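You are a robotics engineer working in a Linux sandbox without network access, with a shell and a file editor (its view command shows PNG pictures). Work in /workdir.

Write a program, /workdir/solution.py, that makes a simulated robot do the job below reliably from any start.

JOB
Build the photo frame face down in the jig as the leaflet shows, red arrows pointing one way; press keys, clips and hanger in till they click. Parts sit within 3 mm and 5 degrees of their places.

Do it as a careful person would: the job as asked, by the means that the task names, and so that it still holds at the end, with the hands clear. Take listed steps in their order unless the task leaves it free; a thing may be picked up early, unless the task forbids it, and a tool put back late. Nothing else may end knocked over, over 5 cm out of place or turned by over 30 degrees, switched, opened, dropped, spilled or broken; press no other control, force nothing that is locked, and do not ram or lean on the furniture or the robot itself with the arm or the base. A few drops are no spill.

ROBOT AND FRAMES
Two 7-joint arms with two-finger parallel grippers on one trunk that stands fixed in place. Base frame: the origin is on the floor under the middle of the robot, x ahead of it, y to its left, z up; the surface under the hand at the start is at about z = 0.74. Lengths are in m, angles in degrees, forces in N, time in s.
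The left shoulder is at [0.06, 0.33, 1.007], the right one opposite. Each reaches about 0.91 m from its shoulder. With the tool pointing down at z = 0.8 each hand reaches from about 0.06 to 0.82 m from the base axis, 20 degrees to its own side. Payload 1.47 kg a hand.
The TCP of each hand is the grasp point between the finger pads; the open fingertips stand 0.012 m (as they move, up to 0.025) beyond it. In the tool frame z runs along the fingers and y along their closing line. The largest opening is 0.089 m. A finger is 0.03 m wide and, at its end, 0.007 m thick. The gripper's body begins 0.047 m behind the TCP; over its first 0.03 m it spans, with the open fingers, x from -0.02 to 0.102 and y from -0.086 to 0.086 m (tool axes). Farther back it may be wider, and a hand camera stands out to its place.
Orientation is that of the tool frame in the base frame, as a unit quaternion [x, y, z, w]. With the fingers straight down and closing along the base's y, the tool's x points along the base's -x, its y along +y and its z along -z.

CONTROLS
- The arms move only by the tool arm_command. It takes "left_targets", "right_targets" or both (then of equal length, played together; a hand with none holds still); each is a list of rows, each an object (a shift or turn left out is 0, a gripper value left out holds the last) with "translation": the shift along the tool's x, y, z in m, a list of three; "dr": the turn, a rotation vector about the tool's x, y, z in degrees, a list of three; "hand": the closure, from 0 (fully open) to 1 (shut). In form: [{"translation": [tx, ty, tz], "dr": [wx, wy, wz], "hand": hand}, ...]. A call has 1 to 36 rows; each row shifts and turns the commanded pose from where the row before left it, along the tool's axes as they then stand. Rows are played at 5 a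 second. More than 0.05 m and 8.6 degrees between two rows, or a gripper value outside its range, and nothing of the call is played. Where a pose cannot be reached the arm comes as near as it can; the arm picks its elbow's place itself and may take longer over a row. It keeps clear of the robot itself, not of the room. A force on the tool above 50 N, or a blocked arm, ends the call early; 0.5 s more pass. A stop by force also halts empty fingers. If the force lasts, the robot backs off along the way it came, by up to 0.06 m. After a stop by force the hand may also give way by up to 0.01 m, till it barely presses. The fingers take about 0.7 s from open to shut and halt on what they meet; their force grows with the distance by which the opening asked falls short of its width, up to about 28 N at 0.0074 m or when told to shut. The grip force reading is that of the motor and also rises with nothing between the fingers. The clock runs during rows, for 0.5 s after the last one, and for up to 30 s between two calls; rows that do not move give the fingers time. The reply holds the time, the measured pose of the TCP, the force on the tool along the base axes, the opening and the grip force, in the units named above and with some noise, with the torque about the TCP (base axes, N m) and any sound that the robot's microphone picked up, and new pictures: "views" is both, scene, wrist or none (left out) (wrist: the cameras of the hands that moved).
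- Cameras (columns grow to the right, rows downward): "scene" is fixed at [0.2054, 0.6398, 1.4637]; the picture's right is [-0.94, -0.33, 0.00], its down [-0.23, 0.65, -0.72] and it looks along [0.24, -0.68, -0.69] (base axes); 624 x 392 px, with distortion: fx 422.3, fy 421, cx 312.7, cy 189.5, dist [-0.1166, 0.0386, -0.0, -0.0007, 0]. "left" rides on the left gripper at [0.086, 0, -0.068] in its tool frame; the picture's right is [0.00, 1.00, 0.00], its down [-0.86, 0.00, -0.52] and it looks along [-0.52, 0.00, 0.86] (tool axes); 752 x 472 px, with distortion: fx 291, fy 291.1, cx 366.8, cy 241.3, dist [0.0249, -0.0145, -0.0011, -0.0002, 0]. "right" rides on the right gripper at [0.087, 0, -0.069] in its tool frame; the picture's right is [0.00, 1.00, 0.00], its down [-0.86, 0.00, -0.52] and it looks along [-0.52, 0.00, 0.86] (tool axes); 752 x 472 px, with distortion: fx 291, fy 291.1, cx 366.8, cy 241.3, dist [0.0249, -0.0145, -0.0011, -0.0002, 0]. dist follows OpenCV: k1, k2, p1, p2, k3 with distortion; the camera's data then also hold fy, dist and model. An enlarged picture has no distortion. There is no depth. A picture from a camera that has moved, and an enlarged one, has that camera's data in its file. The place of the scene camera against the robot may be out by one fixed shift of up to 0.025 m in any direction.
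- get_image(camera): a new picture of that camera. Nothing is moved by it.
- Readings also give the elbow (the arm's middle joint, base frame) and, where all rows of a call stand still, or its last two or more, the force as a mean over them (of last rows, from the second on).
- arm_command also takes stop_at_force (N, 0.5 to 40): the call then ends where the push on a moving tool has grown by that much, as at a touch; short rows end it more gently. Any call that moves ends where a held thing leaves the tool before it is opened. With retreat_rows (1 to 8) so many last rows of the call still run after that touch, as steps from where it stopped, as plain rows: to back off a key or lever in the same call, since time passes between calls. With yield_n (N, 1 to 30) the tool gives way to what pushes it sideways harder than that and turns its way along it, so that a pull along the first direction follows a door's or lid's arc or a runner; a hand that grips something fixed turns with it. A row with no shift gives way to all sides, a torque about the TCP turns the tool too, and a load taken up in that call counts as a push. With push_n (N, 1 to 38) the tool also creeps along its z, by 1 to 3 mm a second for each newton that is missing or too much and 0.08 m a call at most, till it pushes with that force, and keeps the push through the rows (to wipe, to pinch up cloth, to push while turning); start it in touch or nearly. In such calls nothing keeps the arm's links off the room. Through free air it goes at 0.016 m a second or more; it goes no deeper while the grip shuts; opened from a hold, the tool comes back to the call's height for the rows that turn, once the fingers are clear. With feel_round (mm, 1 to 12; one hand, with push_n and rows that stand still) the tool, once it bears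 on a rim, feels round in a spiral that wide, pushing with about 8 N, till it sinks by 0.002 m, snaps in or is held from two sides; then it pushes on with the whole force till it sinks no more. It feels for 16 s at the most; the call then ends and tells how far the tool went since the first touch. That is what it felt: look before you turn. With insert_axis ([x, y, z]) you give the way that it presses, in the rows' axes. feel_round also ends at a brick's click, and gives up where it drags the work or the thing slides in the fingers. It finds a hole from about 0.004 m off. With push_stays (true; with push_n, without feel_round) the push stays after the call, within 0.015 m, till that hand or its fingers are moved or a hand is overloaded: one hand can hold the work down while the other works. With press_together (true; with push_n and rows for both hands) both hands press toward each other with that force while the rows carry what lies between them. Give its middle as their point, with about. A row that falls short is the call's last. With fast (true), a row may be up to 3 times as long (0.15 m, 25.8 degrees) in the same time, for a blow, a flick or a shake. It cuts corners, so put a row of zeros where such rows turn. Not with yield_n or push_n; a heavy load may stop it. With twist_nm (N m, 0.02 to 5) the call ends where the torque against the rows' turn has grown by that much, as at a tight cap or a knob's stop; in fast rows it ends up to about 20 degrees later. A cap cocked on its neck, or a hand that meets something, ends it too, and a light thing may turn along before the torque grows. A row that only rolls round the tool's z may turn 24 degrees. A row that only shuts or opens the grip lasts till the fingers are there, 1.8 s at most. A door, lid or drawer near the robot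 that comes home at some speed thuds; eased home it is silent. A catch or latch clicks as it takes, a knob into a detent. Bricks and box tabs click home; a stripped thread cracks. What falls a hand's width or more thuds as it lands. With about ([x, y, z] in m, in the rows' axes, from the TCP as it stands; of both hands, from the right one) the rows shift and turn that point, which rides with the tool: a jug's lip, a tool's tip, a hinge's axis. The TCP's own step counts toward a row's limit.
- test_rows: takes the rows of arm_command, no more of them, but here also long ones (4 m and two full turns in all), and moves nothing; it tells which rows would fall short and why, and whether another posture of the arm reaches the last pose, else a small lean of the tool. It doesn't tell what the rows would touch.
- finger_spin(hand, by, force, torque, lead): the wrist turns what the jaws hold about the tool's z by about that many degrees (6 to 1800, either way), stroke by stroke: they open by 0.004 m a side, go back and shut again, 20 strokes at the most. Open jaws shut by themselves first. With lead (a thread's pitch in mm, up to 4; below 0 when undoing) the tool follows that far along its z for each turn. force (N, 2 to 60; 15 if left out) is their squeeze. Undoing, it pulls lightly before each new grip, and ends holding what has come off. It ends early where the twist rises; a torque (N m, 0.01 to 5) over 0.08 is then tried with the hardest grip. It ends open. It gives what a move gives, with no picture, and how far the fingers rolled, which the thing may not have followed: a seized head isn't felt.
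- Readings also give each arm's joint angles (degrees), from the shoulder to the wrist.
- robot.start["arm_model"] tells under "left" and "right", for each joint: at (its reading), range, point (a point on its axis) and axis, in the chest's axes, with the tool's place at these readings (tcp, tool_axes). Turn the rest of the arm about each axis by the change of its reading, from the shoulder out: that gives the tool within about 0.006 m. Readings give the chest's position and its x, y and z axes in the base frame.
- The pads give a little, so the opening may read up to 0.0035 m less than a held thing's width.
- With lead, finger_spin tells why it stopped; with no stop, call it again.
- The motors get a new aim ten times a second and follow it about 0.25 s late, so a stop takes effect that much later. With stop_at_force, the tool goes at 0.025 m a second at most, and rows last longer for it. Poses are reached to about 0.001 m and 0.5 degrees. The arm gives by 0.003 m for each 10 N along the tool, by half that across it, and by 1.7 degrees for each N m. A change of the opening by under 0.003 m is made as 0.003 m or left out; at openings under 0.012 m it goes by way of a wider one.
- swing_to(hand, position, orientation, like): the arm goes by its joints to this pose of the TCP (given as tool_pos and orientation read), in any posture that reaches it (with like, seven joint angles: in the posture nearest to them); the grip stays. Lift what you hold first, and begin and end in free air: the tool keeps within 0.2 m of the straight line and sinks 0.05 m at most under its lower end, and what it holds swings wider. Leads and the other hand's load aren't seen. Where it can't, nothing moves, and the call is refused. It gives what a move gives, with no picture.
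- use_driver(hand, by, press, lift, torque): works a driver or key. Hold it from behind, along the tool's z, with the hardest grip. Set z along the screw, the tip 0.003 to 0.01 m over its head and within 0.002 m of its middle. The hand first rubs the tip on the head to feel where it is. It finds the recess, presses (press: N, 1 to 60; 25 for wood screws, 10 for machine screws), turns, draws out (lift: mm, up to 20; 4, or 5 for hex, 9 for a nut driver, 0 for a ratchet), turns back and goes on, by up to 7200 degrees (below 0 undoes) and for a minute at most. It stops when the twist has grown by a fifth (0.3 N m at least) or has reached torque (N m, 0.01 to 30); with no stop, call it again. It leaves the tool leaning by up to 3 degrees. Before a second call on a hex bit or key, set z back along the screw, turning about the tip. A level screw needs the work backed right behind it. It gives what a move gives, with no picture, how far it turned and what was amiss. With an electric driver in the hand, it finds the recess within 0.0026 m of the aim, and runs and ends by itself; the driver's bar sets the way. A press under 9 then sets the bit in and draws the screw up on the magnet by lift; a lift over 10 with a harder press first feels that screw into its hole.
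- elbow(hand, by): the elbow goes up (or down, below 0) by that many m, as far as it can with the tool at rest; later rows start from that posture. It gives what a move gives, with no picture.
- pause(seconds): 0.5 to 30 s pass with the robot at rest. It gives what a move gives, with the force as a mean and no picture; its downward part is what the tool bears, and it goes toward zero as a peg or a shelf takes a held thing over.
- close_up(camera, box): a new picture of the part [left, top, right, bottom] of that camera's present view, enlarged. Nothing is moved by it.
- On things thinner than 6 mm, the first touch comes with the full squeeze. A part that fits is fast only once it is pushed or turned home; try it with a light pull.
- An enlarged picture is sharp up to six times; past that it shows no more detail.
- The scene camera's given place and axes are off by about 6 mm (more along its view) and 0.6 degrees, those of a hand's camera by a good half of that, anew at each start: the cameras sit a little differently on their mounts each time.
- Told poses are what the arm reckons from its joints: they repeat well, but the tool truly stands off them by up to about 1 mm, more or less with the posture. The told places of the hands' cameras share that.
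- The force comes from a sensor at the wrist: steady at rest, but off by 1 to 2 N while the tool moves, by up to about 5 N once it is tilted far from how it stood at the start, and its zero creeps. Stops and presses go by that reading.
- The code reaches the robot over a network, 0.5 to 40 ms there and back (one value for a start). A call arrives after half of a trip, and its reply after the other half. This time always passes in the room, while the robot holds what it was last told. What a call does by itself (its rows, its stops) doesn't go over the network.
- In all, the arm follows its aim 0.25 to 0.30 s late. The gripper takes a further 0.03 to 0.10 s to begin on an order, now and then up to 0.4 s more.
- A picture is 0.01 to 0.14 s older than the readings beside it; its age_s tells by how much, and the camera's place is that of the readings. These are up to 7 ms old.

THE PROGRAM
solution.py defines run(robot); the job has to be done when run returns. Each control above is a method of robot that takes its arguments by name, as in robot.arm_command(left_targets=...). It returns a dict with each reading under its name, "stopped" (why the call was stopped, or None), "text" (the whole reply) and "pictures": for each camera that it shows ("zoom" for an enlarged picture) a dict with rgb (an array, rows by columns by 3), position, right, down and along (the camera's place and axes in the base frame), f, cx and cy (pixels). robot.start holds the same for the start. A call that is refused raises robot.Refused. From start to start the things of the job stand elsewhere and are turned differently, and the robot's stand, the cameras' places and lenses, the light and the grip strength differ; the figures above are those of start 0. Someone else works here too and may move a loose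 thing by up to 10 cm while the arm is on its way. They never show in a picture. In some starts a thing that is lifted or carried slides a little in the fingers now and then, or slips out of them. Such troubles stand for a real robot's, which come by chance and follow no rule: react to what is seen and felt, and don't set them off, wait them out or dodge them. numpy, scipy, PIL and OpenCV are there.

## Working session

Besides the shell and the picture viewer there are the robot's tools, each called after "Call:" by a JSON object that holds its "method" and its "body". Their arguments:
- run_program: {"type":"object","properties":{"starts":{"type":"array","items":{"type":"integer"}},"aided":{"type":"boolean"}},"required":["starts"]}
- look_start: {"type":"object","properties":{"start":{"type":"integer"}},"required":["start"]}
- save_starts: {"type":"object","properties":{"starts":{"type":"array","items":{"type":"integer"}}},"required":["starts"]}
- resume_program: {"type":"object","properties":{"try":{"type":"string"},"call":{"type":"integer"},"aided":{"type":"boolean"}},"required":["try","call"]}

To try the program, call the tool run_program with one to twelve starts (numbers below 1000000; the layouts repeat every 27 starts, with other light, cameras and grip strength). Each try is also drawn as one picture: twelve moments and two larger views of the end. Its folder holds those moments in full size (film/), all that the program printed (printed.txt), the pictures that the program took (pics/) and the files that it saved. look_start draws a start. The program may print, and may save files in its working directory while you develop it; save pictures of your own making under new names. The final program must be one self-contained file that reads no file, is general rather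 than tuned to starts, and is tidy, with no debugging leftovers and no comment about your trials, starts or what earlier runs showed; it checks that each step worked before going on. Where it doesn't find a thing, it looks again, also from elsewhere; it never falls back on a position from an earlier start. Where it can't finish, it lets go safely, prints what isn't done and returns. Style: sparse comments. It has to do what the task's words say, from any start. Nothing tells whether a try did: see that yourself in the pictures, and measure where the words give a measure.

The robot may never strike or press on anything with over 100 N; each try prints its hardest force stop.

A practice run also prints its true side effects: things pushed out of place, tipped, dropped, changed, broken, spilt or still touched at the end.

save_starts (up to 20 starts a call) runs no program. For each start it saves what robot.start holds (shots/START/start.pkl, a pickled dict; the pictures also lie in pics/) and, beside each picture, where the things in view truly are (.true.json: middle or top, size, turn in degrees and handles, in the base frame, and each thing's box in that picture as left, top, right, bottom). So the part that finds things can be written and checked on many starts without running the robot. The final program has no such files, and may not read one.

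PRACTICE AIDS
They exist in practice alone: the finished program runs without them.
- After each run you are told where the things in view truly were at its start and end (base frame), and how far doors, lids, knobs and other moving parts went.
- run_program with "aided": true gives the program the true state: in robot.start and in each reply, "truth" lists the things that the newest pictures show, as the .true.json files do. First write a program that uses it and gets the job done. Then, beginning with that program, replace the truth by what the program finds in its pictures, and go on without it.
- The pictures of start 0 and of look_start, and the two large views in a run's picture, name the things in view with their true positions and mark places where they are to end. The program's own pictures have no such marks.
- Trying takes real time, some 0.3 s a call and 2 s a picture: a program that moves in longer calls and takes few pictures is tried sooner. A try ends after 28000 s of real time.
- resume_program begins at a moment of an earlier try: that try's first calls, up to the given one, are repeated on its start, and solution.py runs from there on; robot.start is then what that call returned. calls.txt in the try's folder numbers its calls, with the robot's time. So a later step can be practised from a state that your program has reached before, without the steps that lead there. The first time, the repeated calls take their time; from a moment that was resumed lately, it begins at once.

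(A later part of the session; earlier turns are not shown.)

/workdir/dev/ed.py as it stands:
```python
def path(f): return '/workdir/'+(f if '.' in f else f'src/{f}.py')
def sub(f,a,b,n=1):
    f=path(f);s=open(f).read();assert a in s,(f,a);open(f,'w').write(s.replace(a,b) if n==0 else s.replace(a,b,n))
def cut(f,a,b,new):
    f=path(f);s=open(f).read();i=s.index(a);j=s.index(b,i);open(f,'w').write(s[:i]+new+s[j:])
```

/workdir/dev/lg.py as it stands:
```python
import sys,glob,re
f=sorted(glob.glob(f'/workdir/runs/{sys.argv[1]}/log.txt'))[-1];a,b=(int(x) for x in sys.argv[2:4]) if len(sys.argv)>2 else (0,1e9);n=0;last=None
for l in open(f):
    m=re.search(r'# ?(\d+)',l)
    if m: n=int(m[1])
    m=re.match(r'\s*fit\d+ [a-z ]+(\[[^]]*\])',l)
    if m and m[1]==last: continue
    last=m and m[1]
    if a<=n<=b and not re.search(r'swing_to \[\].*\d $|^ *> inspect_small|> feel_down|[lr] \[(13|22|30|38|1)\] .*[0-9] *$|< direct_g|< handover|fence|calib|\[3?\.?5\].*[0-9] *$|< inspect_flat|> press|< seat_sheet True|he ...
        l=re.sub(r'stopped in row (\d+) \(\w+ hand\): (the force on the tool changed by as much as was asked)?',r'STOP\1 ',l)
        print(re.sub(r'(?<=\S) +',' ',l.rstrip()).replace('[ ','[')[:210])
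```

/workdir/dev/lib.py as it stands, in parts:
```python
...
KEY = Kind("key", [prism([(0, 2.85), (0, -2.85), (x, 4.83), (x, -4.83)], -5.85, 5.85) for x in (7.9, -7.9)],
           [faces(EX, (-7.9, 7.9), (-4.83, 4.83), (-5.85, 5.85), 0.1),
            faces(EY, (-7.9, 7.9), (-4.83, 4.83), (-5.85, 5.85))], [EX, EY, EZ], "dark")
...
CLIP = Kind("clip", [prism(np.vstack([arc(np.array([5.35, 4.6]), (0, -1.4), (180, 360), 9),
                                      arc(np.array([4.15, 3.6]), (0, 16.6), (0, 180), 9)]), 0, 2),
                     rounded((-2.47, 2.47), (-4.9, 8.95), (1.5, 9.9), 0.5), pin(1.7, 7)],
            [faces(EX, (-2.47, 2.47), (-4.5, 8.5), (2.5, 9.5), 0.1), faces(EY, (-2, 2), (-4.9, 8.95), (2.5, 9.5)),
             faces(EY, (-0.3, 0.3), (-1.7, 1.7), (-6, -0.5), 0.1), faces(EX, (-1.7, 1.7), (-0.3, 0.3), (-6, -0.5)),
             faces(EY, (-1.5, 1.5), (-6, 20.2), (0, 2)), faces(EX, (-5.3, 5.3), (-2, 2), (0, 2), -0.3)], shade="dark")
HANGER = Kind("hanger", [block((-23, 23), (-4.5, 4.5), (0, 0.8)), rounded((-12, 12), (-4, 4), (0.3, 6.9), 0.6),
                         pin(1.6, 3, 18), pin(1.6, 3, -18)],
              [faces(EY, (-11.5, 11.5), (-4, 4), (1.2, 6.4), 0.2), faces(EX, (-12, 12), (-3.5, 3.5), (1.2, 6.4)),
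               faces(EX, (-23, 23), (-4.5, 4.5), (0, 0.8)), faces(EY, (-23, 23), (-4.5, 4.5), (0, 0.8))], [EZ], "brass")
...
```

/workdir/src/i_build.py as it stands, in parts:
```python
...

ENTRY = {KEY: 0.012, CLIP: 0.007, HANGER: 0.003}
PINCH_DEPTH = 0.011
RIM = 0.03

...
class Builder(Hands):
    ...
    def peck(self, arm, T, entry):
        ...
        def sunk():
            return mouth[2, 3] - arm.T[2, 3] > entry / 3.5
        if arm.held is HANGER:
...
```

```bash
cd /workdir && for r in runs/028*; do grep -A7 'pecks clip' $r/log.txt | grep 'pecks\|push ' | paste - - | sed 's/  */ /g; s/pecks clip //; s/push //' | awk -v r=${r: -3} '{print r, $0}' | sed 's/\] \[[^]]*\]$/]/' ; done; python3 dev/lg.py 028_start119 795 840 | grep -v 'marks\|direct_gr'
```

```text
115  left 1 [ 0.9 -0.2 1.2]	 True [0.9, 0.9, 22.9] [-0.9 0.6 -1.1]
115  left 1 [-0.1 -0.1 0.7]	 True [-0.5, 1.5, 23.1] [-0.1 0.1 -1.5]
115  left 1 [ 0.9 -0.2 0.1]	 True [-0.1, 1.1, 31.6] [-0.6 0.6 -1.6]
115  left 1 [0.5 0.4 1.1]	 True [-2.8, 2.9, 33.0] [ 0.5 -0.2 -1.9]
116  left 1 [ 0.1 -0.7 1.1]	 True [0.3, 3.2, 23.5] [ 0. 0.7 -1.2]
116  right 1 [0.2 0.8 1.3]	 True [-3.7, -3.6, 26.1] [-0.2 -0.8 -1.3]
116  left 1 [0.8 0.1 1.4]	 True [-0.6, 1.4, 22.8] [-1.1 0.2 -1.4]
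116  left 1 [ 0.4 -0. 0.9]	 True [1.0, 2.1, 22.7] [ 0.1 0.1 -1.4]
119  left 1 [ 0.1 -0.3 4.4]	 False [-3.0, 5.1, 42.0] [-0.1 0.6 -0.2]
119  left 1 [ 0.4 -0.4 4.5]	 False [-2.5, 4.3, 41.7] [-0.4 0.4 -0.3]
119  right 3 [-0.2 1. 6.4] [0.2 0.1 5.9] [-0. -0.4 0.5]	 True [-2.5, -3.3, 24.0] [-0.4 -0.5 -1.4]
119  left 2 [ 0.8 -0.7 6.4] [-0.3 0. 0.6]	 True [-2.4, 2.5, 31.7] [-0.5 -0.2 -2. ]
119  right 1 [-0.1 0.6 0.9]	 True [-1.2, -2.3, 22.9] [-0.5 -0.3 -1.1]
119  right 1 [0.3 0.2 1. ]	 True [-2.6, -4.4, 32.0] [-0.5 -0.1 -1.8]
120  left 1 [ 0.5 -0.4 0.8]	 True [-1.9, 2.3, 32.6] [-0.6 0.8 -1.8]
120  right 1 [ 0.4 -0.1 0.4]	 True [0.0, -3.8, 31.6] [-0.8 -0.5 -1.1]
120  left 1 [ 0.2 -0.2 1.1]	 True [-2.6, 1.5, 32.4] [-0.6 0.4 -2.2]
120  right 1 [-0.2 -0.4 1.2]	 True [-2.0, -1.5, 23.1] [ 0.1 0.2 -1.5]
121  left 1 [0.3 0.1 0.5]	 True [-2.1, 2.7, 32.1] [ 0. 0.1 -1.5]
121  left 1 [0.2 0.2 5.3]	 True [-0.8, 0.1, 22.9] [-1. 0.4 -1.1]
121  right 2 [0.6 0.8 6.4] [0.9 0. 0.6]	 True [-0.5, 0.2, 29.5] [-0.9 -0.6 -1.8]
121  left 2 [0.2 0.1 6.2] [-0.2 -0.2 0.7]	 True [-3.1, 3.3, 32.8] [-0.4 0.1 -1.9]
122  left 1 [-0. 0.3 0.8]	 True [-1.2, 3.4, 23.1] [ 0.4 0.2 -1. ]
122  left 3 [ 0.3 -0.6 6.2] [-0.1 -0.4 6.2] [0.1 0.4 0.7]	 True [0.5, -0.5, 22.1] [ 0. 0.6 -1.5]
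122  left 1 [0.4 0. 1.1]	 True [-0.5, 1.2, 30.8] [-0.9 0.4 -1.7]
122  left 1 [0.1 0.1 0.8]	 True [-1.1, 1.8, 22.6] [-0.2 0.3 -1.5]
123  left 1 [0.2 0. 0.8]	 True [-3.1, 5.6, 34.1] [-0.1 0.3 -1.7]
123  right 1 [ 0.1 -1. 7.1]	 True [-0.1, -2.8, 22.9] [-0.5 -0.6 -1.2]
123  left 1 [-0.2 -0.1 0.5]	 True [-3.0, 2.2, 32.5] [-0.3 0.3 -1.4]
123  left 1 [ 0.4 -0.5 1.2]	 True [-2.2, 3.4, 24.4] [-0.2 1. -1.5]
129  right 1 [0.3 0.6 1.2]	 True [-3.3, -2.1, 31.3] [-0.5 -0.2 -1.9]
129  left 1 [0.2 0.1 0.5]	 True [0.9, 1.6, 22.7] [-0.4 0.4 -1.4]
129  right 1 [0.3 0.1 1.8]	 True [-1.2, -1.2, 22.8] [-0.6 -0.3 -0.9]
129  left 2 [ 0.3 -0.2 5.7] [-0.2 0.1 0. ]	 True [-0.2, 1.1, 13.7] [-0.6 0.3 -1.2]
> hand_over #798 <G right w3.4 0.69 z[-0.99 0. 0.11] in[17.23 0. 21.2 ]> <G left w4.9 1.95 z[0. 0. -1.] in[8. 0. 27.41]> T[472. -34. 845.]
 fit290 clip [v121 v122] 0.70 [1.25 -0.5 -0.6 ] [1.11 -1.07 1. ] err [0.2 -2.1 -0.4] tilt 49/47 yaw -92/89.0
 shut 0.0047 [-0.7 2.1 2.7]
> put_small #819 left T[0. -61. 30.]
 fit298 clip [v125] 0.71 [0.21 0.01 0.13] [-0.01 1.23 -0.01] err [-0.4 0.1 -1.5] tilt 1/1 yaw 0/-180.0
 # 833 l [4] [495.4 -87.5 812.1] [-0.2, 0.1, 0.9] 0.0047 STOP13
 pecks clip left 1 [0.1 -0.3 4.4]
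 # 834 l [13] [495.2 -87.3 811.9] [-0.7, 1.1, 14.1] 0.0047
 # 835 l [22] [495.3 -87.2 811.7] [-1.2, 2.5, 23.3] 0.0047
 # 836 l [30] [495.5 -87.1 811.6] [-2.4, 3.6, 32.9] 0.0052
 # 837 l [38] [495.5 -87.1 811.3] [-3.0, 5.1, 42.0] 0.0052
 # 838 l [1] [495.3 -86.9 811.9] [-0.1, 0.1, 0.6] 0.0047
 push False [-3.0, 5.1, 42.0] [-0.1 0.6 -0.2] [-0.1 0.1 0.6]
< put_small False 0.4s
> put_small #840 left T[0. -61. 30.]
 fit310 clip [v128] 0.79 [-0.2 0.08 -0.04] [-0.09 -0.3 0.01] err [0. 0.5 -1.1] tilt 1/1 yaw 1/-179.0
```

```bash
cd /workdir && grep -n 'SUNK' src/i_build.py; cat > dev/t2.py <<'E'
from ed import *
sub('i_build','''ENTRY = {KEY: 0.012, CLIP: 0.007, HANGER: 0.003}
''','''ENTRY = {KEY: 0.012, CLIP: 0.007, HANGER: 0.003}
SUNK = {KEY: 0.0035, CLIP: 0.0038, HANGER: 0.00085}
''')
sub('i_build','> entry / 3.5','> SUNK[arm.held]')
E
python3 dev/t2.py && python3 dev/build.py tap; cat dev/k1.py | head -30; (cd dev; timeout 500 python3 k1.py 0 > /tmp/k0.txt 2>&1 & timeout 500 python3 k1.py 1 > /tmp/k1.txt 2>&1; wait); cut -c1-170 /tmp/k0.txt /tmp/k1.txt
```

```text
from dv import *
import time
for n in range(int(sys.argv[1]),27,2):
    b=kbench(n);out=[]
    for arm in b.arms[::-1]:
        try:
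            b.use(arm)
            arm.travel(pose(downward(-arm.side * 60), apply(b.J, [-0.03, 0, 0.075])), gap=OPEN)
            arm.travel(arm.eye_pose(apply(b.J, EX * 0.05), sight_from(180, 12), 0.3, 0, 10), gap=OPEN)
            out.append(any(arm.vantage(b.J[:3, 3], sight_from(arm.side * az, tilt), 0.3) for tilt in (35, 25) for az in (130, 100, 70)))
        except Failed as e: out.append(str(e))
    for it in STEPS[:2]: b.home.update(it)
    parts=[b.remember(k,b.J@RESTS[k]) for k in SHEETS];b.use(b.arms[0])
    for part,(k,place) in zip(parts,SHEET_PLACES):
        try:
            arm,p,pl,way=b.plan_pinch(part,place);s=f'{arm.name[0]}{p.inward[:2].astype(int)}>{(pl[:3,:3]@p.inward)[:2].round().astype(int)}p{p.pitch}{"!"*(len(way)==3)}'
            b.use(arm);T=part.T@p.open;Arm.zoom=lambda *a:1;s+=f" v{len(b.two_views(arm,way[0],way[1:],p.opening,0,0))}";arm.follow([T],.002)
            arm.held,arm.in_hand=k,inv(p.shut);arm.follow([arm.aloft(arm.aim,EZ,.002)])
            S=b.J@pl;arm.travel(arm.aloft(p.propped(S,p.pitch)@p.shut,EZ,arm.gap),p.lowering(S,p.shut,b.J[2,3]+RIM)[0][::23])
            Arm.zoom=lambda *a:1
            E=arm.T@arm.in_hand;s+=f' w{len(b.close_views(E[:3,3]-EZ*.03,.27,.32,2,arm.other,E[:3,2]))}';b.park(arm.other)
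        except Failed as e: s+=' '+str(e)
        arm.held=None;b.forget(part);out.append(s)
    print(n,b.J[:2,3]*1000,*out,sep=' | ',flush=True)
0 | [545. -82.] | True | True | r[-1  0]>[1 0]p56 v2 w2 | r[0 1]>[0 1]p48 v2 w2 | r[1 0]>[1 0]p40 v2 w2
2 | [445. -82.] | True | True | r[1 0]>[-1  0]p56 v2 w2 | r[0 1]>[0 1]p48 v2 w2 | r[0 1]>[0 1]p40 v2 w2
4 | [645.  18.] | True | True | r[ 0 -1]>[0 1]p56 v2 w2 | l[ 0 -1]>[ 0 -1]p40 v2 w2 | r[1 0]>[1 0]p40 v2 w2
6 | [ 445. -132.] | True | True | r[-1  0]>[-1  0]p56 v2 w2 | r[0 1]>[0 1]p48 v2 w2 | r[0 1]>[0 1]p40 v2 w2
8 | [ 445. -132.] | True | True | r[-1  0]>[-1  0]p56 v2 w2 | r[0 1]>[0 1]p48 v2 w2 | r[0 1]>[0 1]p40 v2 w2
10 | [495. -82.] | True | True | r[-1  0]>[1 0]p56 v2 w2 | r[0 1]>[0 1]p48 v2 w2 | r[0 1]>[0 1]p40 v2 w2
12 | [495. -32.] | True | True | r[-1  0]>[1 0]p56 v2 w2 | r[0 1]>[0 1]p48 v2 w2 | r[0 1]>[0 1]p40 v2 w2
14 | [545. -32.] | True | True | r[ 0 -1]>[0 1]p56 v2 w2 | r[1 0]>[1 0]p56! v2 w2 | r[0 1]>[0 1]p40 v2 w2
16 | [595. -32.] | True | True | r[ 0 -1]>[0 1]p56 v2 w2 | l[ 0 -1]>[ 0 -1]p40 v2 w2 | r[0 1]>[0 1]p40 v2 w2
18 | [495. -32.] | True | True | r[-1  0]>[1 0]p56 v2 w2 | r[0 1]>[0 1]p48 v2 w2 | r[0 1]>[0 1]p40 v2 w2
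20 | [395. -32.] | True | True | r[1 0]>[-1  0]p56 v2 w2 | r[0 1]>[0 1]p48 v2 w2 | r[0 1]>[0 1]p40 v2 w2
22 | [645.  18.] | True | True | r[ 0 -1]>[0 1]p56 v2 w2 | l[ 0 -1]>[ 0 -1]p40 v2 w2 | r[1 0]>[1 0]p40 v2 w2
24 | [ 445. -132.] | True | True | r[-1  0]>[-1  0]p56 v2 w2 | r[0 1]>[0 1]p48 v2 w2 | r[0 1]>[0 1]p40 v2 w2
26 | [545. -82.] | True | True | r[-1  0]>[1 0]p56 v2 w2 | r[0 1]>[0 1]p48 v2 w2 | r[1 0]>[1 0]p40 v2 w2
1 | [495. -32.] | True | True | r[-1  0]>[1 0]p56 v2 w2 | r[0 1]>[0 1]p48 v2 w2 | r[0 1]>[0 1]p40 v2 w2
3 | [595. -32.] | True | True | r[ 0 -1]>[0 1]p56 v2 w2 | l[ 0 -1]>[ 0 -1]p40 v2 w2 | r[0 1]>[0 1]p40 v2 w2
5 | [595.  68.] | True | True | r[ 0 -1]>[0 1]p56 v2 w2 | l[ 0 -1]>[ 0 -1]p40 v2 w2 | r[0 1]>[0 1]p40 v2 w2
7 | [645.  18.] | True | True | r[ 0 -1]>[0 1]p56 v2 w2 | l[ 0 -1]>[ 0 -1]p40 v2 w2 | r[1 0]>[1 0]p40 v2 w2
9 | [595. -82.] | True | True | r[ 0 -1]>[0 1]p56 v2 w2 | r[1 0]>[1 0]p56! v2 w2 | r[1 0]>[1 0]p40 v2 w2
11 | [495. -32.] | True | True | r[-1  0]>[1 0]p56 v2 w2 | r[0 1]>[0 1]p48 v2 w2 | r[0 1]>[0 1]p40 v2 w2
13 | [645.  18.] | True | True | r[ 0 -1]>[0 1]p56 v2 w2 | l[ 0 -1]>[ 0 -1]p40 v2 w2 | r[1 0]>[1 0]p40 v2 w2
15 | [445. -32.] | True | True | r[-1  0]>[1 0]p56 v2 w2 | r[0 1]>[0 1]p48 v2 w2 | r[0 1]>[0 1]p40 v2 w2
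17 | [445. -32.] | True | True | r[-1  0]>[1 0]p56 v2 w2 | r[0 1]>[0 1]p48 v2 w2 | r[0 1]>[0 1]p40 v2 w2
19 | [645.  18.] | True | True | r[ 0 -1]>[0 1]p56 v2 w2 | l[ 0 -1]>[ 0 -1]p40 v2 w2 | r[1 0]>[1 0]p40 v2 w2
21 | [495. -32.] | True | True | r[-1  0]>[1 0]p56 v2 w2 | r[0 1]>[0 1]p48 v2 w2 | r[0 1]>[0 1]p40 v2 w2
23 | [445. -82.] | True | True | r[1 0]>[-1  0]p56 v2 w2 | r[0 1]>[0 1]p48 v2 w2 | r[0 1]>[0 1]p40 v2 w2
25 | [545. -82.] | True | True | r[-1  0]>[1 0]p56 v2 w2 | r[0 1]>[0 1]p48 v2 w2 | r[1 0]>[1 0]p40 v2 w2
```

Call:
{"method": "run_program", "body": {"starts": [138,140,144,145,151,152,153,154,157,158,159,160]}}

```text
start 138: the program ran to its end; ended at 2741 s after 1503 calls; force stops 0; side effects: none; picture: runs/029_start138/film.png
truly, at the start (base frame, m): short frame rail middle [0.605, 0.205, 0.759], turned 0.0 degrees; long frame rail middle [0.605, 0.133, 0.759], turned 0.0 degrees; short frame rail middle [0.605, 0.277, 0.759], turned 0.0 degrees; long frame rail middle [0.638, 0.391, 0.759], turned 179.0 degrees; small glass pane middle [0.68, -0.247, 0.775], turned 0.0 degrees; mounted photo middle [0.55, -0.247, 0.775], turned 0.0 degrees; photo back middle [0.62, -0.402, 0.776], turned -90.0 degrees; bow tie key middle [0.495, 0.257, 0.755], turned 106.0 degrees; back clip middle [0.383, -0.41, 0.745], turned 68.0 degrees; bow tie key middle [0.4, 0.111, 0.746], turned -116.0 degrees; back clip middle [0.471, -0.475, 0.741], turned -105.0 degrees; bow tie key middle [0.686, 0.332, 0.755], turned -81.0 degrees; back clip middle [0.718, -0.415, 0.754], turned 30.0 degrees; bow tie key middle [0.744, 0.135, 0.755], turned -61.0 degrees; back clip middle [0.515, -0.377, 0.754], turned -42.0 degrees; toothed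 brass hanger middle [0.402, -0.143, 0.75], turned -166.0 degrees
truly, at the end (base frame, m): short frame rail middle [0.684, -0.033, 0.768], turned -90.0 degrees; long frame rail middle [0.595, -0.097, 0.768], turned -180.0 degrees; short frame rail middle [0.506, -0.033, 0.768], turned 90.0 degrees; long frame rail middle [0.595, 0.031, 0.768], turned 0.0 degrees; small glass pane middle [0.596, -0.032, 0.771], turned 90.0 degrees; mounted photo middle [0.595, -0.034, 0.773], turned -90.0 degrees; photo back middle [0.595, -0.032, 0.776], turned -90.0 degrees; bow tie key middle [0.687, 0.034, 0.772], turned -1.0 degrees; back clip middle [0.674, -0.033, 0.78], turned -90.0 degrees; bow tie key middle [0.503, 0.034, 0.772], turned -91.0 degrees; back clip middle [0.516, -0.033, 0.78], turned 91.0 degrees; bow tie key middle [0.503, -0.1, 0.772], turned 178.0 degrees; back clip middle [0.595, 0.021, 0.78], turned 0.0 degrees; back clip middle [0.595, -0.087, 0.78], turned -180.0 degrees; toothed brass hanger middle [0.645, -0.032, 0.779], turned -90.0 degrees; keepsake button middle [0.433, 0.488, 0.75], turned -90.0 degrees
solution.py:2543: RuntimeWarning: invalid value encountered in arccos
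  r=_fh(self,*a,**k);log('heights',self.active.name,r*1000,'lean %.0f'%np.degrees(np.arccos(-self.active.T[2,2])));return r
Looking again: right arm stopped: stopped (left hand): the held thing left the tool; the commanded pose is now the measured one.
Looking again: the clip slipped out.
Looking again: the clip slipped out.
Looking again: the clip does not go in.
The frame is built.
calls 1503 pics 229 t 2741 cpu 236 real 3337

start 140: the program ran to its end; ended at 2496 s after 1415 calls; force stops 0; side effects: none; picture: runs/029_start140/film.png
truly, at the start (base frame, m): short frame rail middle [0.605, 0.305, 0.759], turned 0.0 degrees; long frame rail middle [0.605, 0.233, 0.759], turned 0.0 degrees; short frame rail middle [0.605, 0.377, 0.759], turned 0.0 degrees; long frame rail middle [0.605, 0.449, 0.759], turned 0.0 degrees; small glass pane middle [0.68, -0.147, 0.775], turned 0.0 degrees; mounted photo middle [0.55, -0.147, 0.775], turned 0.0 degrees; photo back middle [0.62, -0.302, 0.776], turned -90.0 degrees; bow tie key middle [0.613, 0.494, 0.755], turned -109.0 degrees; back clip middle [0.498, -0.308, 0.754], turned 177.0 degrees; bow tie key middle [0.491, 0.317, 0.755], turned 150.0 degrees; back clip middle [0.489, -0.246, 0.754], turned 149.0 degrees; bow tie key middle [0.406, 0.166, 0.745], turned 106.0 degrees; back clip middle [0.734, -0.272, 0.754], turned 31.0 degrees; bow tie key middle [0.429, 0.12, 0.755], turned -59.0 degrees; back clip middle [0.4, -0.019, 0.745], turned -8.0 degrees; toothed brass hanger middle [0.595, -0.371, 0.749], turned 46.0 degrees
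truly, at the end (base frame, m): short frame rail middle [0.684, 0.068, 0.768], turned -90.0 degrees; long frame rail middle [0.595, 0.004, 0.768], turned 180.0 degrees; short frame rail middle [0.506, 0.068, 0.768], turned 90.0 degrees; long frame rail middle [0.595, 0.132, 0.768], turned 0.0 degrees; small glass pane middle [0.596, 0.067, 0.771], turned -90.0 degrees; mounted photo middle [0.594, 0.067, 0.773], turned -90.0 degrees; photo back middle [0.594, 0.067, 0.776], turned -90.0 degrees; bow tie key middle [0.503, 0.001, 0.772], turned -179.0 degrees; back clip middle [0.516, 0.068, 0.78], turned 90.0 degrees; bow tie key middle [0.687, 0.135, 0.772], turned -179.0 degrees; back clip middle [0.595, 0.122, 0.78], turned 0.0 degrees; bow tie key middle [0.503, 0.135, 0.772], turned 89.0 degrees; back clip middle [0.674, 0.068, 0.78], turned -90.0 degrees; bow tie key middle [0.687, 0.001, 0.772], turned 90.0 degrees; back clip middle [0.595, 0.014, 0.78], turned 180.0 degrees; toothed brass hanger middle [0.644, 0.067, 0.779], turned -89.0 degrees
Looking again: the long rail slipped out.
Looking again: the long rail slipped out.
Looking again: the key was the wrong way up.
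Looking again: the clip is not where it was.
Looking again: the clip slipped out.
The frame is built.
calls 1415 pics 218 t 2496 cpu 271 real 2858

start 144: the program ran to its end; ended at 2149 s after 1226 calls; force stops 0; side effects: none; picture: runs/029_start144/film.png
truly, at the start (base frame, m): short frame rail middle [0.605, 0.155, 0.759], turned 0.0 degrees; long frame rail middle [0.605, 0.083, 0.759], turned 0.0 degrees; short frame rail middle [0.605, 0.227, 0.759], turned 0.0 degrees; long frame rail middle [0.651, 0.299, 0.759], turned 13.0 degrees; small glass pane middle [0.68, -0.297, 0.775], turned 0.0 degrees; mounted photo middle [0.55, -0.297, 0.775], turned 0.0 degrees; photo back middle [0.62, -0.452, 0.776], turned -90.0 degrees; bow tie key middle [0.455, 0.33, 0.755], turned 96.0 degrees; back clip middle [0.551, -0.21, 0.754], turned -120.0 degrees; bow tie key middle [0.401, 0.006, 0.745], turned 103.0 degrees; back clip middle [0.522, -0.495, 0.754], turned -82.0 degrees; bow tie key middle [0.403, 0.134, 0.746], turned 41.0 degrees; back clip middle [0.463, -0.522, 0.745], turned 84.0 degrees; bow tie key middle [0.402, 0.314, 0.746], turned 136.0 degrees; back clip middle [0.395, -0.442, 0.745], turned 116.0 degrees; toothed brass hanger middle [0.439, -0.527, 0.75], turned -76.0 degrees
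truly, at the end (base frame, m): short frame rail middle [0.684, -0.081, 0.768], turned -90.0 degrees; long frame rail middle [0.595, -0.146, 0.768], turned -180.0 degrees; short frame rail middle [0.506, -0.083, 0.768], turned 90.0 degrees; long frame rail middle [0.595, -0.018, 0.768], turned 1.0 degrees; small glass pane middle [0.594, -0.081, 0.771], turned 91.0 degrees; mounted photo middle [0.594, -0.083, 0.773], turned -89.0 degrees; photo back middle [0.595, -0.083, 0.776], turned -90.0 degrees; back clip middle [0.595, -0.136, 0.78], turned -179.0 degrees; bow tie key middle [0.687, -0.014, 0.772], turned -178.0 degrees; back clip middle [0.674, -0.081, 0.78], turned -89.0 degrees; bow tie key middle [0.503, -0.15, 0.772], turned 1.0 degrees; back clip middle [0.516, -0.083, 0.78], turned 91.0 degrees; bow tie key middle [0.502, -0.016, 0.772], turned 90.0 degrees; back clip middle [0.595, -0.028, 0.78], turned 0.0 degrees; toothed brass hanger middle [0.645, -0.083, 0.779], turned -89.0 degrees; keepsake plate middle [0.433, 0.538, 0.75], turned -90.0 degrees
Looking again: the short rail is not where it was.
Looking again: the key was the wrong way up.
The frame is built.
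calls 1223 pics 175 t 2149 cpu 124 real 2521

start 145: the program ran to its end; ended at 2314 s after 1326 calls; force stops 0; side effects: none; picture: runs/029_start145/film.png
truly, at the start (base frame, m): short frame rail middle [0.505, 0.155, 0.759], turned 0.0 degrees; long frame rail middle [0.505, 0.083, 0.759], turned 0.0 degrees; short frame rail middle [0.463, 0.234, 0.759], turned -178.0 degrees; long frame rail middle [0.571, 0.311, 0.759], turned 4.0 degrees; small glass pane middle [0.58, -0.297, 0.775], turned 0.0 degrees; mounted photo middle [0.45, -0.297, 0.775], turned 0.0 degrees; photo back middle [0.52, -0.452, 0.776], turned -90.0 degrees; bow tie key middle [0.425, 0.364, 0.748], turned 173.0 degrees; back clip middle [0.303, 0.04, 0.745], turned -154.0 degrees; bow tie key middle [0.609, 0.216, 0.755], turned 42.0 degrees; back clip middle [0.295, -0.362, 0.748], turned 118.0 degrees; bow tie key middle [0.299, 0.342, 0.746], turned 2.0 degrees; back clip middle [0.328, -0.183, 0.754], turned 1.0 degrees; bow tie key middle [0.415, 0.308, 0.755], turned -132.0 degrees; back clip middle [0.418, -0.466, 0.754], turned -136.0 degrees; toothed brass hanger middle [0.418, -0.53, 0.745], turned -14.0 degrees
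truly, at the end (base frame, m): short frame rail middle [0.584, -0.082, 0.768], turned -90.0 degrees; long frame rail middle [0.495, -0.146, 0.768], turned -180.0 degrees; short frame rail middle [0.406, -0.082, 0.768], turned 90.0 degrees; long frame rail middle [0.495, -0.018, 0.768], turned 0.0 degrees; small glass pane middle [0.496, -0.082, 0.771], turned 90.0 degrees; mounted photo middle [0.495, -0.081, 0.773], turned -90.0 degrees; photo back middle [0.495, -0.082, 0.776], turned -90.0 degrees; bow tie key middle [0.403, -0.015, 0.772], turned 90.0 degrees; back clip middle [0.495, -0.028, 0.78], turned 0.0 degrees; bow tie key middle [0.588, -0.149, 0.772], turned 90.0 degrees; back clip middle [0.574, -0.082, 0.78], turned -90.0 degrees; bow tie key middle [0.403, -0.149, 0.772], turned 1.0 degrees; back clip middle [0.495, -0.136, 0.78], turned 180.0 degrees; bow tie key middle [0.587, -0.015, 0.772], turned -178.0 degrees; back clip middle [0.416, -0.082, 0.78], turned 90.0 degrees; toothed brass hanger middle [0.545, -0.082, 0.779], turned -89.0 degrees
Looking again: the key was the wrong way up.
Looking again: the clip slipped out.
Looking again: the clip slipped out.
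The frame is built.
calls 1326 pics 195 t 2314 cpu 187 real 2653

start 151: the program ran to its end; ended at 1807 s after 1012 calls; force stops 0; side effects: none; picture: runs/029_start151/film.png
truly, at the start (base frame, m): short frame rail middle [0.605, 0.205, 0.759], turned 0.0 degrees; long frame rail middle [0.605, 0.133, 0.759], turned 0.0 degrees; short frame rail middle [0.605, 0.277, 0.759], turned 0.0 degrees; long frame rail middle [0.657, 0.407, 0.759], turned -142.0 degrees; small glass pane middle [0.68, -0.247, 0.775], turned 0.0 degrees; mounted photo middle [0.55, -0.247, 0.775], turned 0.0 degrees; photo back middle [0.62, -0.402, 0.776], turned -90.0 degrees; bow tie key middle [0.496, 0.383, 0.755], turned 102.0 degrees; back clip middle [0.42, -0.203, 0.754], turned -2.0 degrees; bow tie key middle [0.452, 0.349, 0.755], turned -176.0 degrees; back clip middle [0.42, -0.345, 0.754], turned 5.0 degrees; bow tie key middle [0.452, 0.103, 0.755], turned -134.0 degrees; back clip middle [0.781, -0.323, 0.745], turned 89.0 degrees; bow tie key middle [0.534, 0.091, 0.755], turned -2.0 degrees; back clip middle [0.762, -0.188, 0.745], turned -97.0 degrees; toothed brass hanger middle [0.465, -0.152, 0.753], turned -29.0 degrees
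truly, at the end (base frame, m): short frame rail middle [0.685, -0.031, 0.768], turned -90.0 degrees; long frame rail middle [0.595, 0.032, 0.768], turned 0.0 degrees; short frame rail middle [0.506, -0.033, 0.768], turned 90.0 degrees; long frame rail middle [0.595, -0.096, 0.768], turned -180.0 degrees; small glass pane middle [0.594, -0.031, 0.771], turned 90.0 degrees; mounted photo middle [0.595, -0.032, 0.773], turned -90.0 degrees; photo back middle [0.595, -0.032, 0.776], turned -90.0 degrees; back clip middle [0.595, 0.022, 0.78], turned 0.0 degrees; back clip middle [0.535, -0.07, 0.782], turned 139.0 degrees; bow tie key middle [0.687, 0.036, 0.772], turned -178.0 degrees; back clip middle [0.675, -0.031, 0.78], turned -90.0 degrees; bow tie key middle [0.688, -0.098, 0.772], turned 89.0 degrees; back clip middle [0.595, -0.086, 0.78], turned -180.0 degrees; toothed brass hanger middle [0.465, -0.152, 0.753], turned -29.0 degrees; keepsake button middle [0.433, 0.488, 0.75], turned -90.0 degrees; peg holder middle [0.433, 0.548, 0.744], turned -90.0 degrees
Looking again: the long rail has slid in the fingers.
Looking again: the clip slipped out.
Looking again: no way to take the clip.
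Looking again: no way to take the clip.
Looking again: no way to take the clip.
Looking again: no way to take the clip.
Looking again: no way to take the clip.
Looking again: no way to take the clip.
Looking again: no way to take the clip.
Looking again: no way to take the clip.
Looking again: no way to take the clip.
Looking again: no way to take the clip.
Looking again: no way to take the clip.
Stopped: too many attempts failed.
Not done: clip 4, hanger.
calls 1010 pics 149 t 1807 cpu 271 real 2220

start 152: the program ran to its end; ended at 2859 s after 1483 calls; force stops 0; side effects: none; picture: runs/029_start152/film.png
truly, at the start (base frame, m): short frame rail middle [0.455, 0.205, 0.759], turned 0.0 degrees; long frame rail middle [0.479, 0.144, 0.759], turned 1.0 degrees; short frame rail middle [0.503, 0.283, 0.759], turned -8.0 degrees; long frame rail middle [0.458, 0.384, 0.759], turned 161.0 degrees; small glass pane middle [0.53, -0.247, 0.775], turned 0.0 degrees; mounted photo middle [0.4, -0.247, 0.775], turned 0.0 degrees; photo back middle [0.47, -0.402, 0.776], turned -90.0 degrees; bow tie key middle [0.298, 0.379, 0.755], turned -48.0 degrees; back clip middle [0.287, -0.026, 0.754], turned -7.0 degrees; bow tie key middle [0.275, 0.181, 0.755], turned 151.0 degrees; back clip middle [0.238, 0.098, 0.745], turned -9.0 degrees; bow tie key middle [0.319, 0.175, 0.755], turned -110.0 degrees; back clip middle [0.327, -0.376, 0.754], turned -136.0 degrees; bow tie key middle [0.25, -0.074, 0.748], turned 80.0 degrees; back clip middle [0.237, -0.112, 0.745], turned 135.0 degrees; joining jig middle [0.445, -0.032, 0.76], turned -90.0 degrees
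truly, at the end (base frame, m): short frame rail middle [0.535, -0.033, 0.768], turned -90.0 degrees; long frame rail middle [0.446, -0.097, 0.768], turned -180.0 degrees; short frame rail middle [0.357, -0.033, 0.768], turned 90.0 degrees; long frame rail middle [0.446, 0.031, 0.768], turned 0.0 degrees; small glass pane middle [0.447, -0.033, 0.771], turned 90.0 degrees; mounted photo middle [0.446, -0.032, 0.773], turned -90.0 degrees; photo back middle [0.447, -0.034, 0.776], turned -90.0 degrees; bow tie key middle [0.354, -0.1, 0.772], turned 0.0 degrees; back clip middle [0.446, -0.087, 0.78], turned 180.0 degrees; bow tie key middle [0.538, 0.034, 0.772], turned 0.0 degrees; back clip middle [0.446, 0.021, 0.78], turned 0.0 degrees; bow tie key middle [0.538, -0.1, 0.772], turned 90.0 degrees; back clip middle [0.367, -0.033, 0.78], turned 90.0 degrees; bow tie key middle [0.354, 0.034, 0.772], turned 89.0 degrees; back clip middle [0.525, -0.033, 0.78], turned -90.0 degrees; toothed brass hanger middle [0.497, -0.034, 0.779], turned -90.0 degrees
solution.py:2543: RuntimeWarning: invalid value encountered in arccos
  r=_fh(self,*a,**k);log('heights',self.active.name,r*1000,'lean %.0f'%np.degrees(np.arccos(-self.active.T[2,2])));return r
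Looking again: the key was the wrong way up.
Looking again: the fingers met something on their way.
Looking again: the fingers met something on their way.
Looking again: the clip slipped out.
The frame is built.
calls 1482 pics 226 t 2859 cpu 302 real 3287

start 153: the program ran to its end; ended at 2601 s after 1527 calls; force stops 0; side effects: none; picture: runs/029_start153/film.png
truly, at the start (base frame, m): short frame rail middle [0.505, 0.205, 0.759], turned 0.0 degrees; long frame rail middle [0.505, 0.133, 0.759], turned 0.0 degrees; short frame rail middle [0.505, 0.277, 0.759], turned 0.0 degrees; long frame rail middle [0.479, 0.398, 0.759], turned 166.0 degrees; small glass pane middle [0.58, -0.247, 0.775], turned 0.0 degrees; mounted photo middle [0.45, -0.247, 0.775], turned 0.0 degrees; photo back middle [0.52, -0.402, 0.776], turned -90.0 degrees; bow tie key middle [0.386, 0.272, 0.755], turned -59.0 degrees; back clip middle [0.33, -0.148, 0.754], turned -27.0 degrees; bow tie key middle [0.325, 0.018, 0.755], turned -179.0 degrees; back clip middle [0.383, -0.157, 0.754], turned -168.0 degrees; bow tie key middle [0.36, 0.137, 0.755], turned 149.0 degrees; back clip middle [0.509, -0.336, 0.754], turned 178.0 degrees; bow tie key middle [0.304, 0.18, 0.745], turned 105.0 degrees; back clip middle [0.318, -0.239, 0.754], turned 2.0 degrees; toothed brass hanger middle [0.435, -0.459, 0.754], turned -176.0 degrees
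truly, at the end (base frame, m): short frame rail middle [0.584, -0.032, 0.768], turned -90.0 degrees; long frame rail middle [0.495, -0.096, 0.768], turned -180.0 degrees; short frame rail middle [0.406, -0.032, 0.768], turned 90.0 degrees; long frame rail middle [0.495, 0.032, 0.768], turned 0.0 degrees; small glass pane middle [0.496, -0.032, 0.771], turned 90.0 degrees; mounted photo middle [0.494, -0.031, 0.773], turned -90.0 degrees; photo back middle [0.495, -0.032, 0.776], turned -90.0 degrees; bow tie key middle [0.403, 0.035, 0.772], turned -90.0 degrees; back clip middle [0.495, 0.022, 0.78], turned 0.0 degrees; bow tie key middle [0.587, -0.099, 0.772], turned -90.0 degrees; back clip middle [0.495, -0.086, 0.78], turned 180.0 degrees; bow tie key middle [0.587, 0.035, 0.772], turned -179.0 degrees; back clip middle [0.574, -0.032, 0.78], turned -90.0 degrees; bow tie key middle [0.403, -0.099, 0.772], turned 179.0 degrees; back clip middle [0.416, -0.032, 0.78], turned 90.0 degrees; toothed brass hanger middle [0.545, -0.032, 0.779], turned -91.0 degrees
Looking again: the fingers did not close on the key.
Looking again: the key was the wrong way up.
Looking again: the key slipped out.
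Looking again: the key was the wrong way up.
Looking again: right arm stopped: stopped (right hand): the held thing left the tool; the commanded pose is now the measured one.
Looking again: the clip slipped out.
Looking again: the clip is not where it was.
The frame is built.
calls 1527 pics 212 t 2601 cpu 110 real 3070

start 154: the program ran to its end; ended at 2879 s after 1589 calls; force stops 0; side effects: none; picture: runs/029_start154/film.png
truly, at the start (base frame, m): short frame rail middle [0.655, 0.255, 0.759], turned 0.0 degrees; long frame rail middle [0.655, 0.183, 0.759], turned 0.0 degrees; short frame rail middle [0.655, 0.327, 0.759], turned 0.0 degrees; long frame rail middle [0.655, 0.399, 0.759], turned 0.0 degrees; small glass pane middle [0.73, -0.197, 0.775], turned 0.0 degrees; mounted photo middle [0.6, -0.197, 0.775], turned 0.0 degrees; photo back middle [0.67, -0.352, 0.776], turned -90.0 degrees; bow tie key middle [0.478, 0.071, 0.755], turned 38.0 degrees; back clip middle [0.785, -0.105, 0.754], turned -67.0 degrees; bow tie key middle [0.694, 0.444, 0.755], turned 56.0 degrees; back clip middle [0.514, -0.323, 0.754], turned -123.0 degrees; bow tie key middle [0.451, 0.429, 0.745], turned -70.0 degrees; back clip middle [0.581, -0.372, 0.754], turned -20.0 degrees; bow tie key middle [0.539, 0.46, 0.746], turned -168.0 degrees; back clip middle [0.678, -0.293, 0.754], turned -111.0 degrees; toothed brass hanger middle [0.495, -0.4, 0.753], turned 119.0 degrees
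truly, at the end (base frame, m): short frame rail middle [0.733, 0.018, 0.768], turned -90.0 degrees; long frame rail middle [0.644, -0.046, 0.768], turned -180.0 degrees; short frame rail middle [0.555, 0.018, 0.768], turned 90.0 degrees; long frame rail middle [0.644, 0.082, 0.768], turned 0.0 degrees; small glass pane middle [0.644, 0.019, 0.771], turned 90.0 degrees; mounted photo middle [0.643, 0.017, 0.773], turned -90.0 degrees; photo back middle [0.643, 0.017, 0.776], turned -90.0 degrees; bow tie key middle [0.736, 0.085, 0.772], turned -179.0 degrees; back clip middle [0.644, 0.072, 0.78], turned 0.0 degrees; bow tie key middle [0.736, -0.049, 0.772], turned 89.0 degrees; back clip middle [0.723, 0.018, 0.78], turned -90.0 degrees; back clip middle [0.565, 0.018, 0.78], turned 91.0 degrees; bow tie key middle [0.552, 0.085, 0.772], turned 90.0 degrees; back clip middle [0.644, -0.036, 0.78], turned 180.0 degrees; toothed brass hanger middle [0.693, 0.017, 0.779], turned -90.0 degrees; keepsake button middle [0.483, 0.538, 0.75], turned -90.0 degrees
Looking again: the short rail slipped out.
Looking again: the key does not go in.
Looking again: the key was the wrong way up.
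Looking again: the hanger slipped out.
The frame is built.
calls 1582 pics 221 t 2879 cpu 246 real 3510

start 157: the program ran to its end; ended at 2269 s after 1342 calls; force stops 0; side effects: none; picture: runs/029_start157/film.png
truly, at the start (base frame, m): short frame rail middle [0.655, 0.255, 0.759], turned 0.0 degrees; long frame rail middle [0.672, 0.177, 0.759], turned -16.0 degrees; short frame rail middle [0.655, 0.327, 0.759], turned 0.0 degrees; long frame rail middle [0.678, 0.4, 0.759], turned -6.0 degrees; small glass pane middle [0.73, -0.197, 0.775], turned 0.0 degrees; mounted photo middle [0.6, -0.197, 0.775], turned 0.0 degrees; photo back middle [0.67, -0.352, 0.776], turned -90.0 degrees; bow tie key middle [0.489, 0.36, 0.755], turned 80.0 degrees; back clip middle [0.54, -0.155, 0.754], turned 171.0 degrees; bow tie key middle [0.512, 0.166, 0.755], turned 27.0 degrees; back clip middle [0.458, -0.359, 0.75], turned -177.0 degrees; bow tie key middle [0.515, 0.46, 0.748], turned -163.0 degrees; back clip middle [0.441, -0.111, 0.745], turned 178.0 degrees; bow tie key middle [0.494, 0.216, 0.755], turned -7.0 degrees; back clip middle [0.665, -0.193, 0.754], turned -142.0 degrees; toothed brass hanger middle [0.453, -0.059, 0.745], turned 81.0 degrees
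truly, at the end (base frame, m): short frame rail middle [0.555, 0.018, 0.768], turned 90.0 degrees; long frame rail middle [0.644, -0.046, 0.768], turned -180.0 degrees; short frame rail middle [0.733, 0.019, 0.768], turned -90.0 degrees; long frame rail middle [0.644, 0.083, 0.768], turned 0.0 degrees; small glass pane middle [0.644, 0.019, 0.771], turned 90.0 degrees; mounted photo middle [0.644, 0.018, 0.773], turned -90.0 degrees; photo back middle [0.644, 0.019, 0.776], turned -89.0 degrees; bow tie key middle [0.552, -0.049, 0.772], turned -2.0 degrees; back clip middle [0.644, 0.073, 0.78], turned 0.0 degrees; bow tie key middle [0.736, -0.048, 0.772], turned 90.0 degrees; back clip middle [0.565, 0.018, 0.78], turned 91.0 degrees; bow tie key middle [0.552, 0.085, 0.772], turned -91.0 degrees; back clip middle [0.723, 0.019, 0.78], turned -89.0 degrees; bow tie key middle [0.736, 0.086, 0.772], turned 0.0 degrees; back clip middle [0.644, -0.036, 0.78], turned -180.0 degrees; toothed brass hanger middle [0.694, 0.019, 0.779], turned 90.0 degrees
Looking again: the fingers met something on their way.
Looking again: the key was the wrong way up.
solution.py:2543: RuntimeWarning: invalid value encountered in arccos
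  r=_fh(self,*a,**k);log('heights',self.active.name,r*1000,'lean %.0f'%np.degrees(np.arccos(-self.active.T[2,2])));return r
The frame is built.
calls 1338 pics 182 t 2269 cpu 152 real 2681

start 158: the program ran to its end; ended at 2785 s after 1591 calls; force stops 0; side effects: none; picture: runs/029_start158/film.png
truly, at the start (base frame, m): short frame rail middle [0.455, 0.155, 0.759], turned 0.0 degrees; long frame rail middle [0.245, 0.013, 0.75], turned 90.0 degrees; short frame rail middle [0.501, 0.226, 0.759], turned 16.0 degrees; long frame rail middle [0.455, 0.299, 0.759], turned 0.0 degrees; small glass pane middle [0.53, -0.297, 0.775], turned 0.0 degrees; mounted photo middle [0.4, -0.297, 0.775], turned 0.0 degrees; photo back middle [0.47, -0.452, 0.776], turned -90.0 degrees; bow tie key middle [0.255, 0.288, 0.746], turned -69.0 degrees; back clip middle [0.618, -0.354, 0.745], turned -157.0 degrees; bow tie key middle [0.394, 0.07, 0.755], turned -149.0 degrees; back clip middle [0.323, -0.373, 0.761], turned 100.0 degrees; bow tie key middle [0.583, 0.102, 0.755], turned 16.0 degrees; back clip middle [0.47, -0.267, 0.754], turned -151.0 degrees; bow tie key middle [0.456, 0.092, 0.755], turned -91.0 degrees; back clip middle [0.554, -0.39, 0.754], turned -101.0 degrees; toothed brass hanger middle [0.374, -0.399, 0.754], turned -53.0 degrees
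truly, at the end (base frame, m): short frame rail middle [0.53, -0.085, 0.768], turned -91.0 degrees; long frame rail middle [0.44, -0.148, 0.768], turned 179.0 degrees; short frame rail middle [0.352, -0.083, 0.768], turned 89.0 degrees; long frame rail middle [0.442, -0.02, 0.768], turned -1.0 degrees; mounted photo middle [0.441, -0.084, 0.773], turned -91.0 degrees; photo back middle [0.442, -0.084, 0.776], turned -91.0 degrees; bow tie key middle [0.35, -0.016, 0.772], turned -91.0 degrees; back clip middle [0.52, -0.085, 0.78], turned -91.0 degrees; bow tie key middle [0.348, -0.15, 0.772], turned 179.0 degrees; back clip middle [0.442, -0.03, 0.78], turned -1.0 degrees; bow tie key middle [0.534, -0.018, 0.772], turned 179.0 degrees; back clip middle [0.441, -0.138, 0.78], turned 179.0 degrees; bow tie key middle [0.532, -0.152, 0.772], turned -91.0 degrees; back clip middle [0.362, -0.083, 0.78], turned 89.0 degrees; toothed brass hanger middle [0.492, -0.085, 0.779], turned -90.0 degrees; keepsake plate middle [0.283, 0.538, 0.75], turned -90.0 degrees
Looking again: the clip slipped out.
Looking again: the clip is not where it was.
Looking again: the clip does not go in.
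Looking again: the clip does not go in.
Looking again: the work in the jig does not look as it should.
Looking again: the clip is not where it was.
Looking again: the clip is not where it was.
Looking again: the hanger is not where it was.
The frame is built.
calls 1591 pics 206 t 2785 cpu 155 real 3622

start 159: the program ran to its end; ended at 2707 s after 1562 calls; force stops 0; side effects: none; picture: runs/029_start159/film.png
truly, at the start (base frame, m): short frame rail middle [0.455, 0.105, 0.759], turned 0.0 degrees; long frame rail middle [0.503, 0.013, 0.759], turned -170.0 degrees; short frame rail middle [0.522, 0.184, 0.759], turned -176.0 degrees; long frame rail middle [0.585, 0.272, 0.759], turned 175.0 degrees; small glass pane middle [0.53, -0.347, 0.775], turned 0.0 degrees; mounted photo middle [0.4, -0.347, 0.775], turned 0.0 degrees; photo back middle [0.47, -0.502, 0.776], turned -90.0 degrees; bow tie key middle [0.25, 0.014, 0.745], turned -102.0 degrees; back clip middle [0.241, -0.484, 0.745], turned 88.0 degrees; bow tie key middle [0.337, 0.227, 0.755], turned 178.0 degrees; back clip middle [0.256, -0.023, 0.745], turned -19.0 degrees; bow tie key middle [0.295, 0.014, 0.755], turned 97.0 degrees; back clip middle [0.308, -0.555, 0.754], turned 91.0 degrees; bow tie key middle [0.349, 0.191, 0.755], turned -40.0 degrees; back clip middle [0.285, -0.46, 0.754], turned 60.0 degrees; toothed brass hanger middle [0.582, -0.473, 0.754], turned -69.0 degrees
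truly, at the end (base frame, m): short frame rail middle [0.355, -0.132, 0.768], turned 90.0 degrees; long frame rail middle [0.445, -0.196, 0.768], turned -180.0 degrees; short frame rail middle [0.533, -0.132, 0.768], turned -90.0 degrees; long frame rail middle [0.444, -0.068, 0.768], turned 0.0 degrees; small glass pane middle [0.444, -0.133, 0.771], turned -90.0 degrees; mounted photo middle [0.444, -0.132, 0.773], turned -90.0 degrees; photo back middle [0.443, -0.132, 0.776], turned -90.0 degrees; bow tie key middle [0.352, -0.065, 0.772], turned 90.0 degrees; back clip middle [0.523, -0.132, 0.78], turned -90.0 degrees; bow tie key middle [0.353, -0.199, 0.772], turned 1.0 degrees; back clip middle [0.445, -0.186, 0.78], turned -180.0 degrees; bow tie key middle [0.536, -0.199, 0.772], turned 89.0 degrees; back clip middle [0.365, -0.132, 0.78], turned 90.0 degrees; bow tie key middle [0.536, -0.065, 0.772], turned -179.0 degrees; back clip middle [0.444, -0.078, 0.78], turned 0.0 degrees; toothed brass hanger middle [0.493, -0.132, 0.779], turned -90.0 degrees
Looking again: the long rail slipped out.
Looking again: the short rail slipped out.
Looking again: the key was the wrong way up.
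Looking again: the clip is not where it was.
Looking again: right arm cannot reach [ 0.24 -0.49  0.82].
The frame is built.
calls 1562 pics 242 t 2707 cpu 194 real 2944

start 160: the program ran to its end; ended at 2046 s after 1246 calls; force stops 0; side effects: none; picture: runs/029_start160/film.png
truly, at the start (base frame, m): short frame rail middle [0.555, 0.155, 0.759], turned 0.0 degrees; long frame rail middle [0.555, 0.083, 0.759], turned 0.0 degrees; short frame rail middle [0.555, 0.227, 0.759], turned 0.0 degrees; long frame rail middle [0.592, 0.354, 0.759], turned 134.0 degrees; small glass pane middle [0.63, -0.297, 0.775], turned 0.0 degrees; mounted photo middle [0.5, -0.297, 0.775], turned 0.0 degrees; photo back middle [0.57, -0.452, 0.776], turned -90.0 degrees; bow tie key middle [0.402, 0.117, 0.755], turned 67.0 degrees; back clip middle [0.334, -0.212, 0.745], turned -176.0 degrees; bow tie key middle [0.47, 0.281, 0.755], turned -1.0 degrees; back clip middle [0.357, -0.453, 0.745], turned -155.0 degrees; bow tie key middle [0.355, 0.147, 0.746], turned -127.0 degrees; back clip middle [0.368, -0.344, 0.754], turned 24.0 degrees; bow tie key middle [0.357, 0.362, 0.745], turned -105.0 degrees; back clip middle [0.445, -0.37, 0.754], turned -111.0 degrees; toothed brass hanger middle [0.483, -0.46, 0.754], turned 81.0 degrees
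truly, at the end (base frame, m): short frame rail middle [0.456, -0.082, 0.768], turned 90.0 degrees; long frame rail middle [0.546, -0.146, 0.768], turned -180.0 degrees; short frame rail middle [0.635, -0.081, 0.768], turned -90.0 degrees; long frame rail middle [0.545, -0.018, 0.768], turned 0.0 degrees; small glass pane middle [0.546, -0.083, 0.771], turned 90.0 degrees; mounted photo middle [0.546, -0.081, 0.773], turned -90.0 degrees; photo back middle [0.546, -0.082, 0.776], turned -90.0 degrees; bow tie key middle [0.638, -0.148, 0.772], turned 90.0 degrees; back clip middle [0.546, -0.136, 0.78], turned -180.0 degrees; bow tie key middle [0.637, -0.014, 0.772], turned 0.0 degrees; back clip middle [0.466, -0.082, 0.78], turned 89.0 degrees; bow tie key middle [0.454, -0.149, 0.772], turned 180.0 degrees; back clip middle [0.625, -0.081, 0.78], turned -90.0 degrees; bow tie key middle [0.453, -0.015, 0.772], turned 90.0 degrees; back clip middle [0.545, -0.028, 0.78], turned 0.0 degrees; toothed brass hanger middle [0.596, -0.082, 0.779], turned 90.0 degrees
Looking again: the short rail is not where it was.
Looking again: the key was the wrong way up.
The frame is built.
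calls 1243 pics 171 t 2046 cpu 94 real 2393
```

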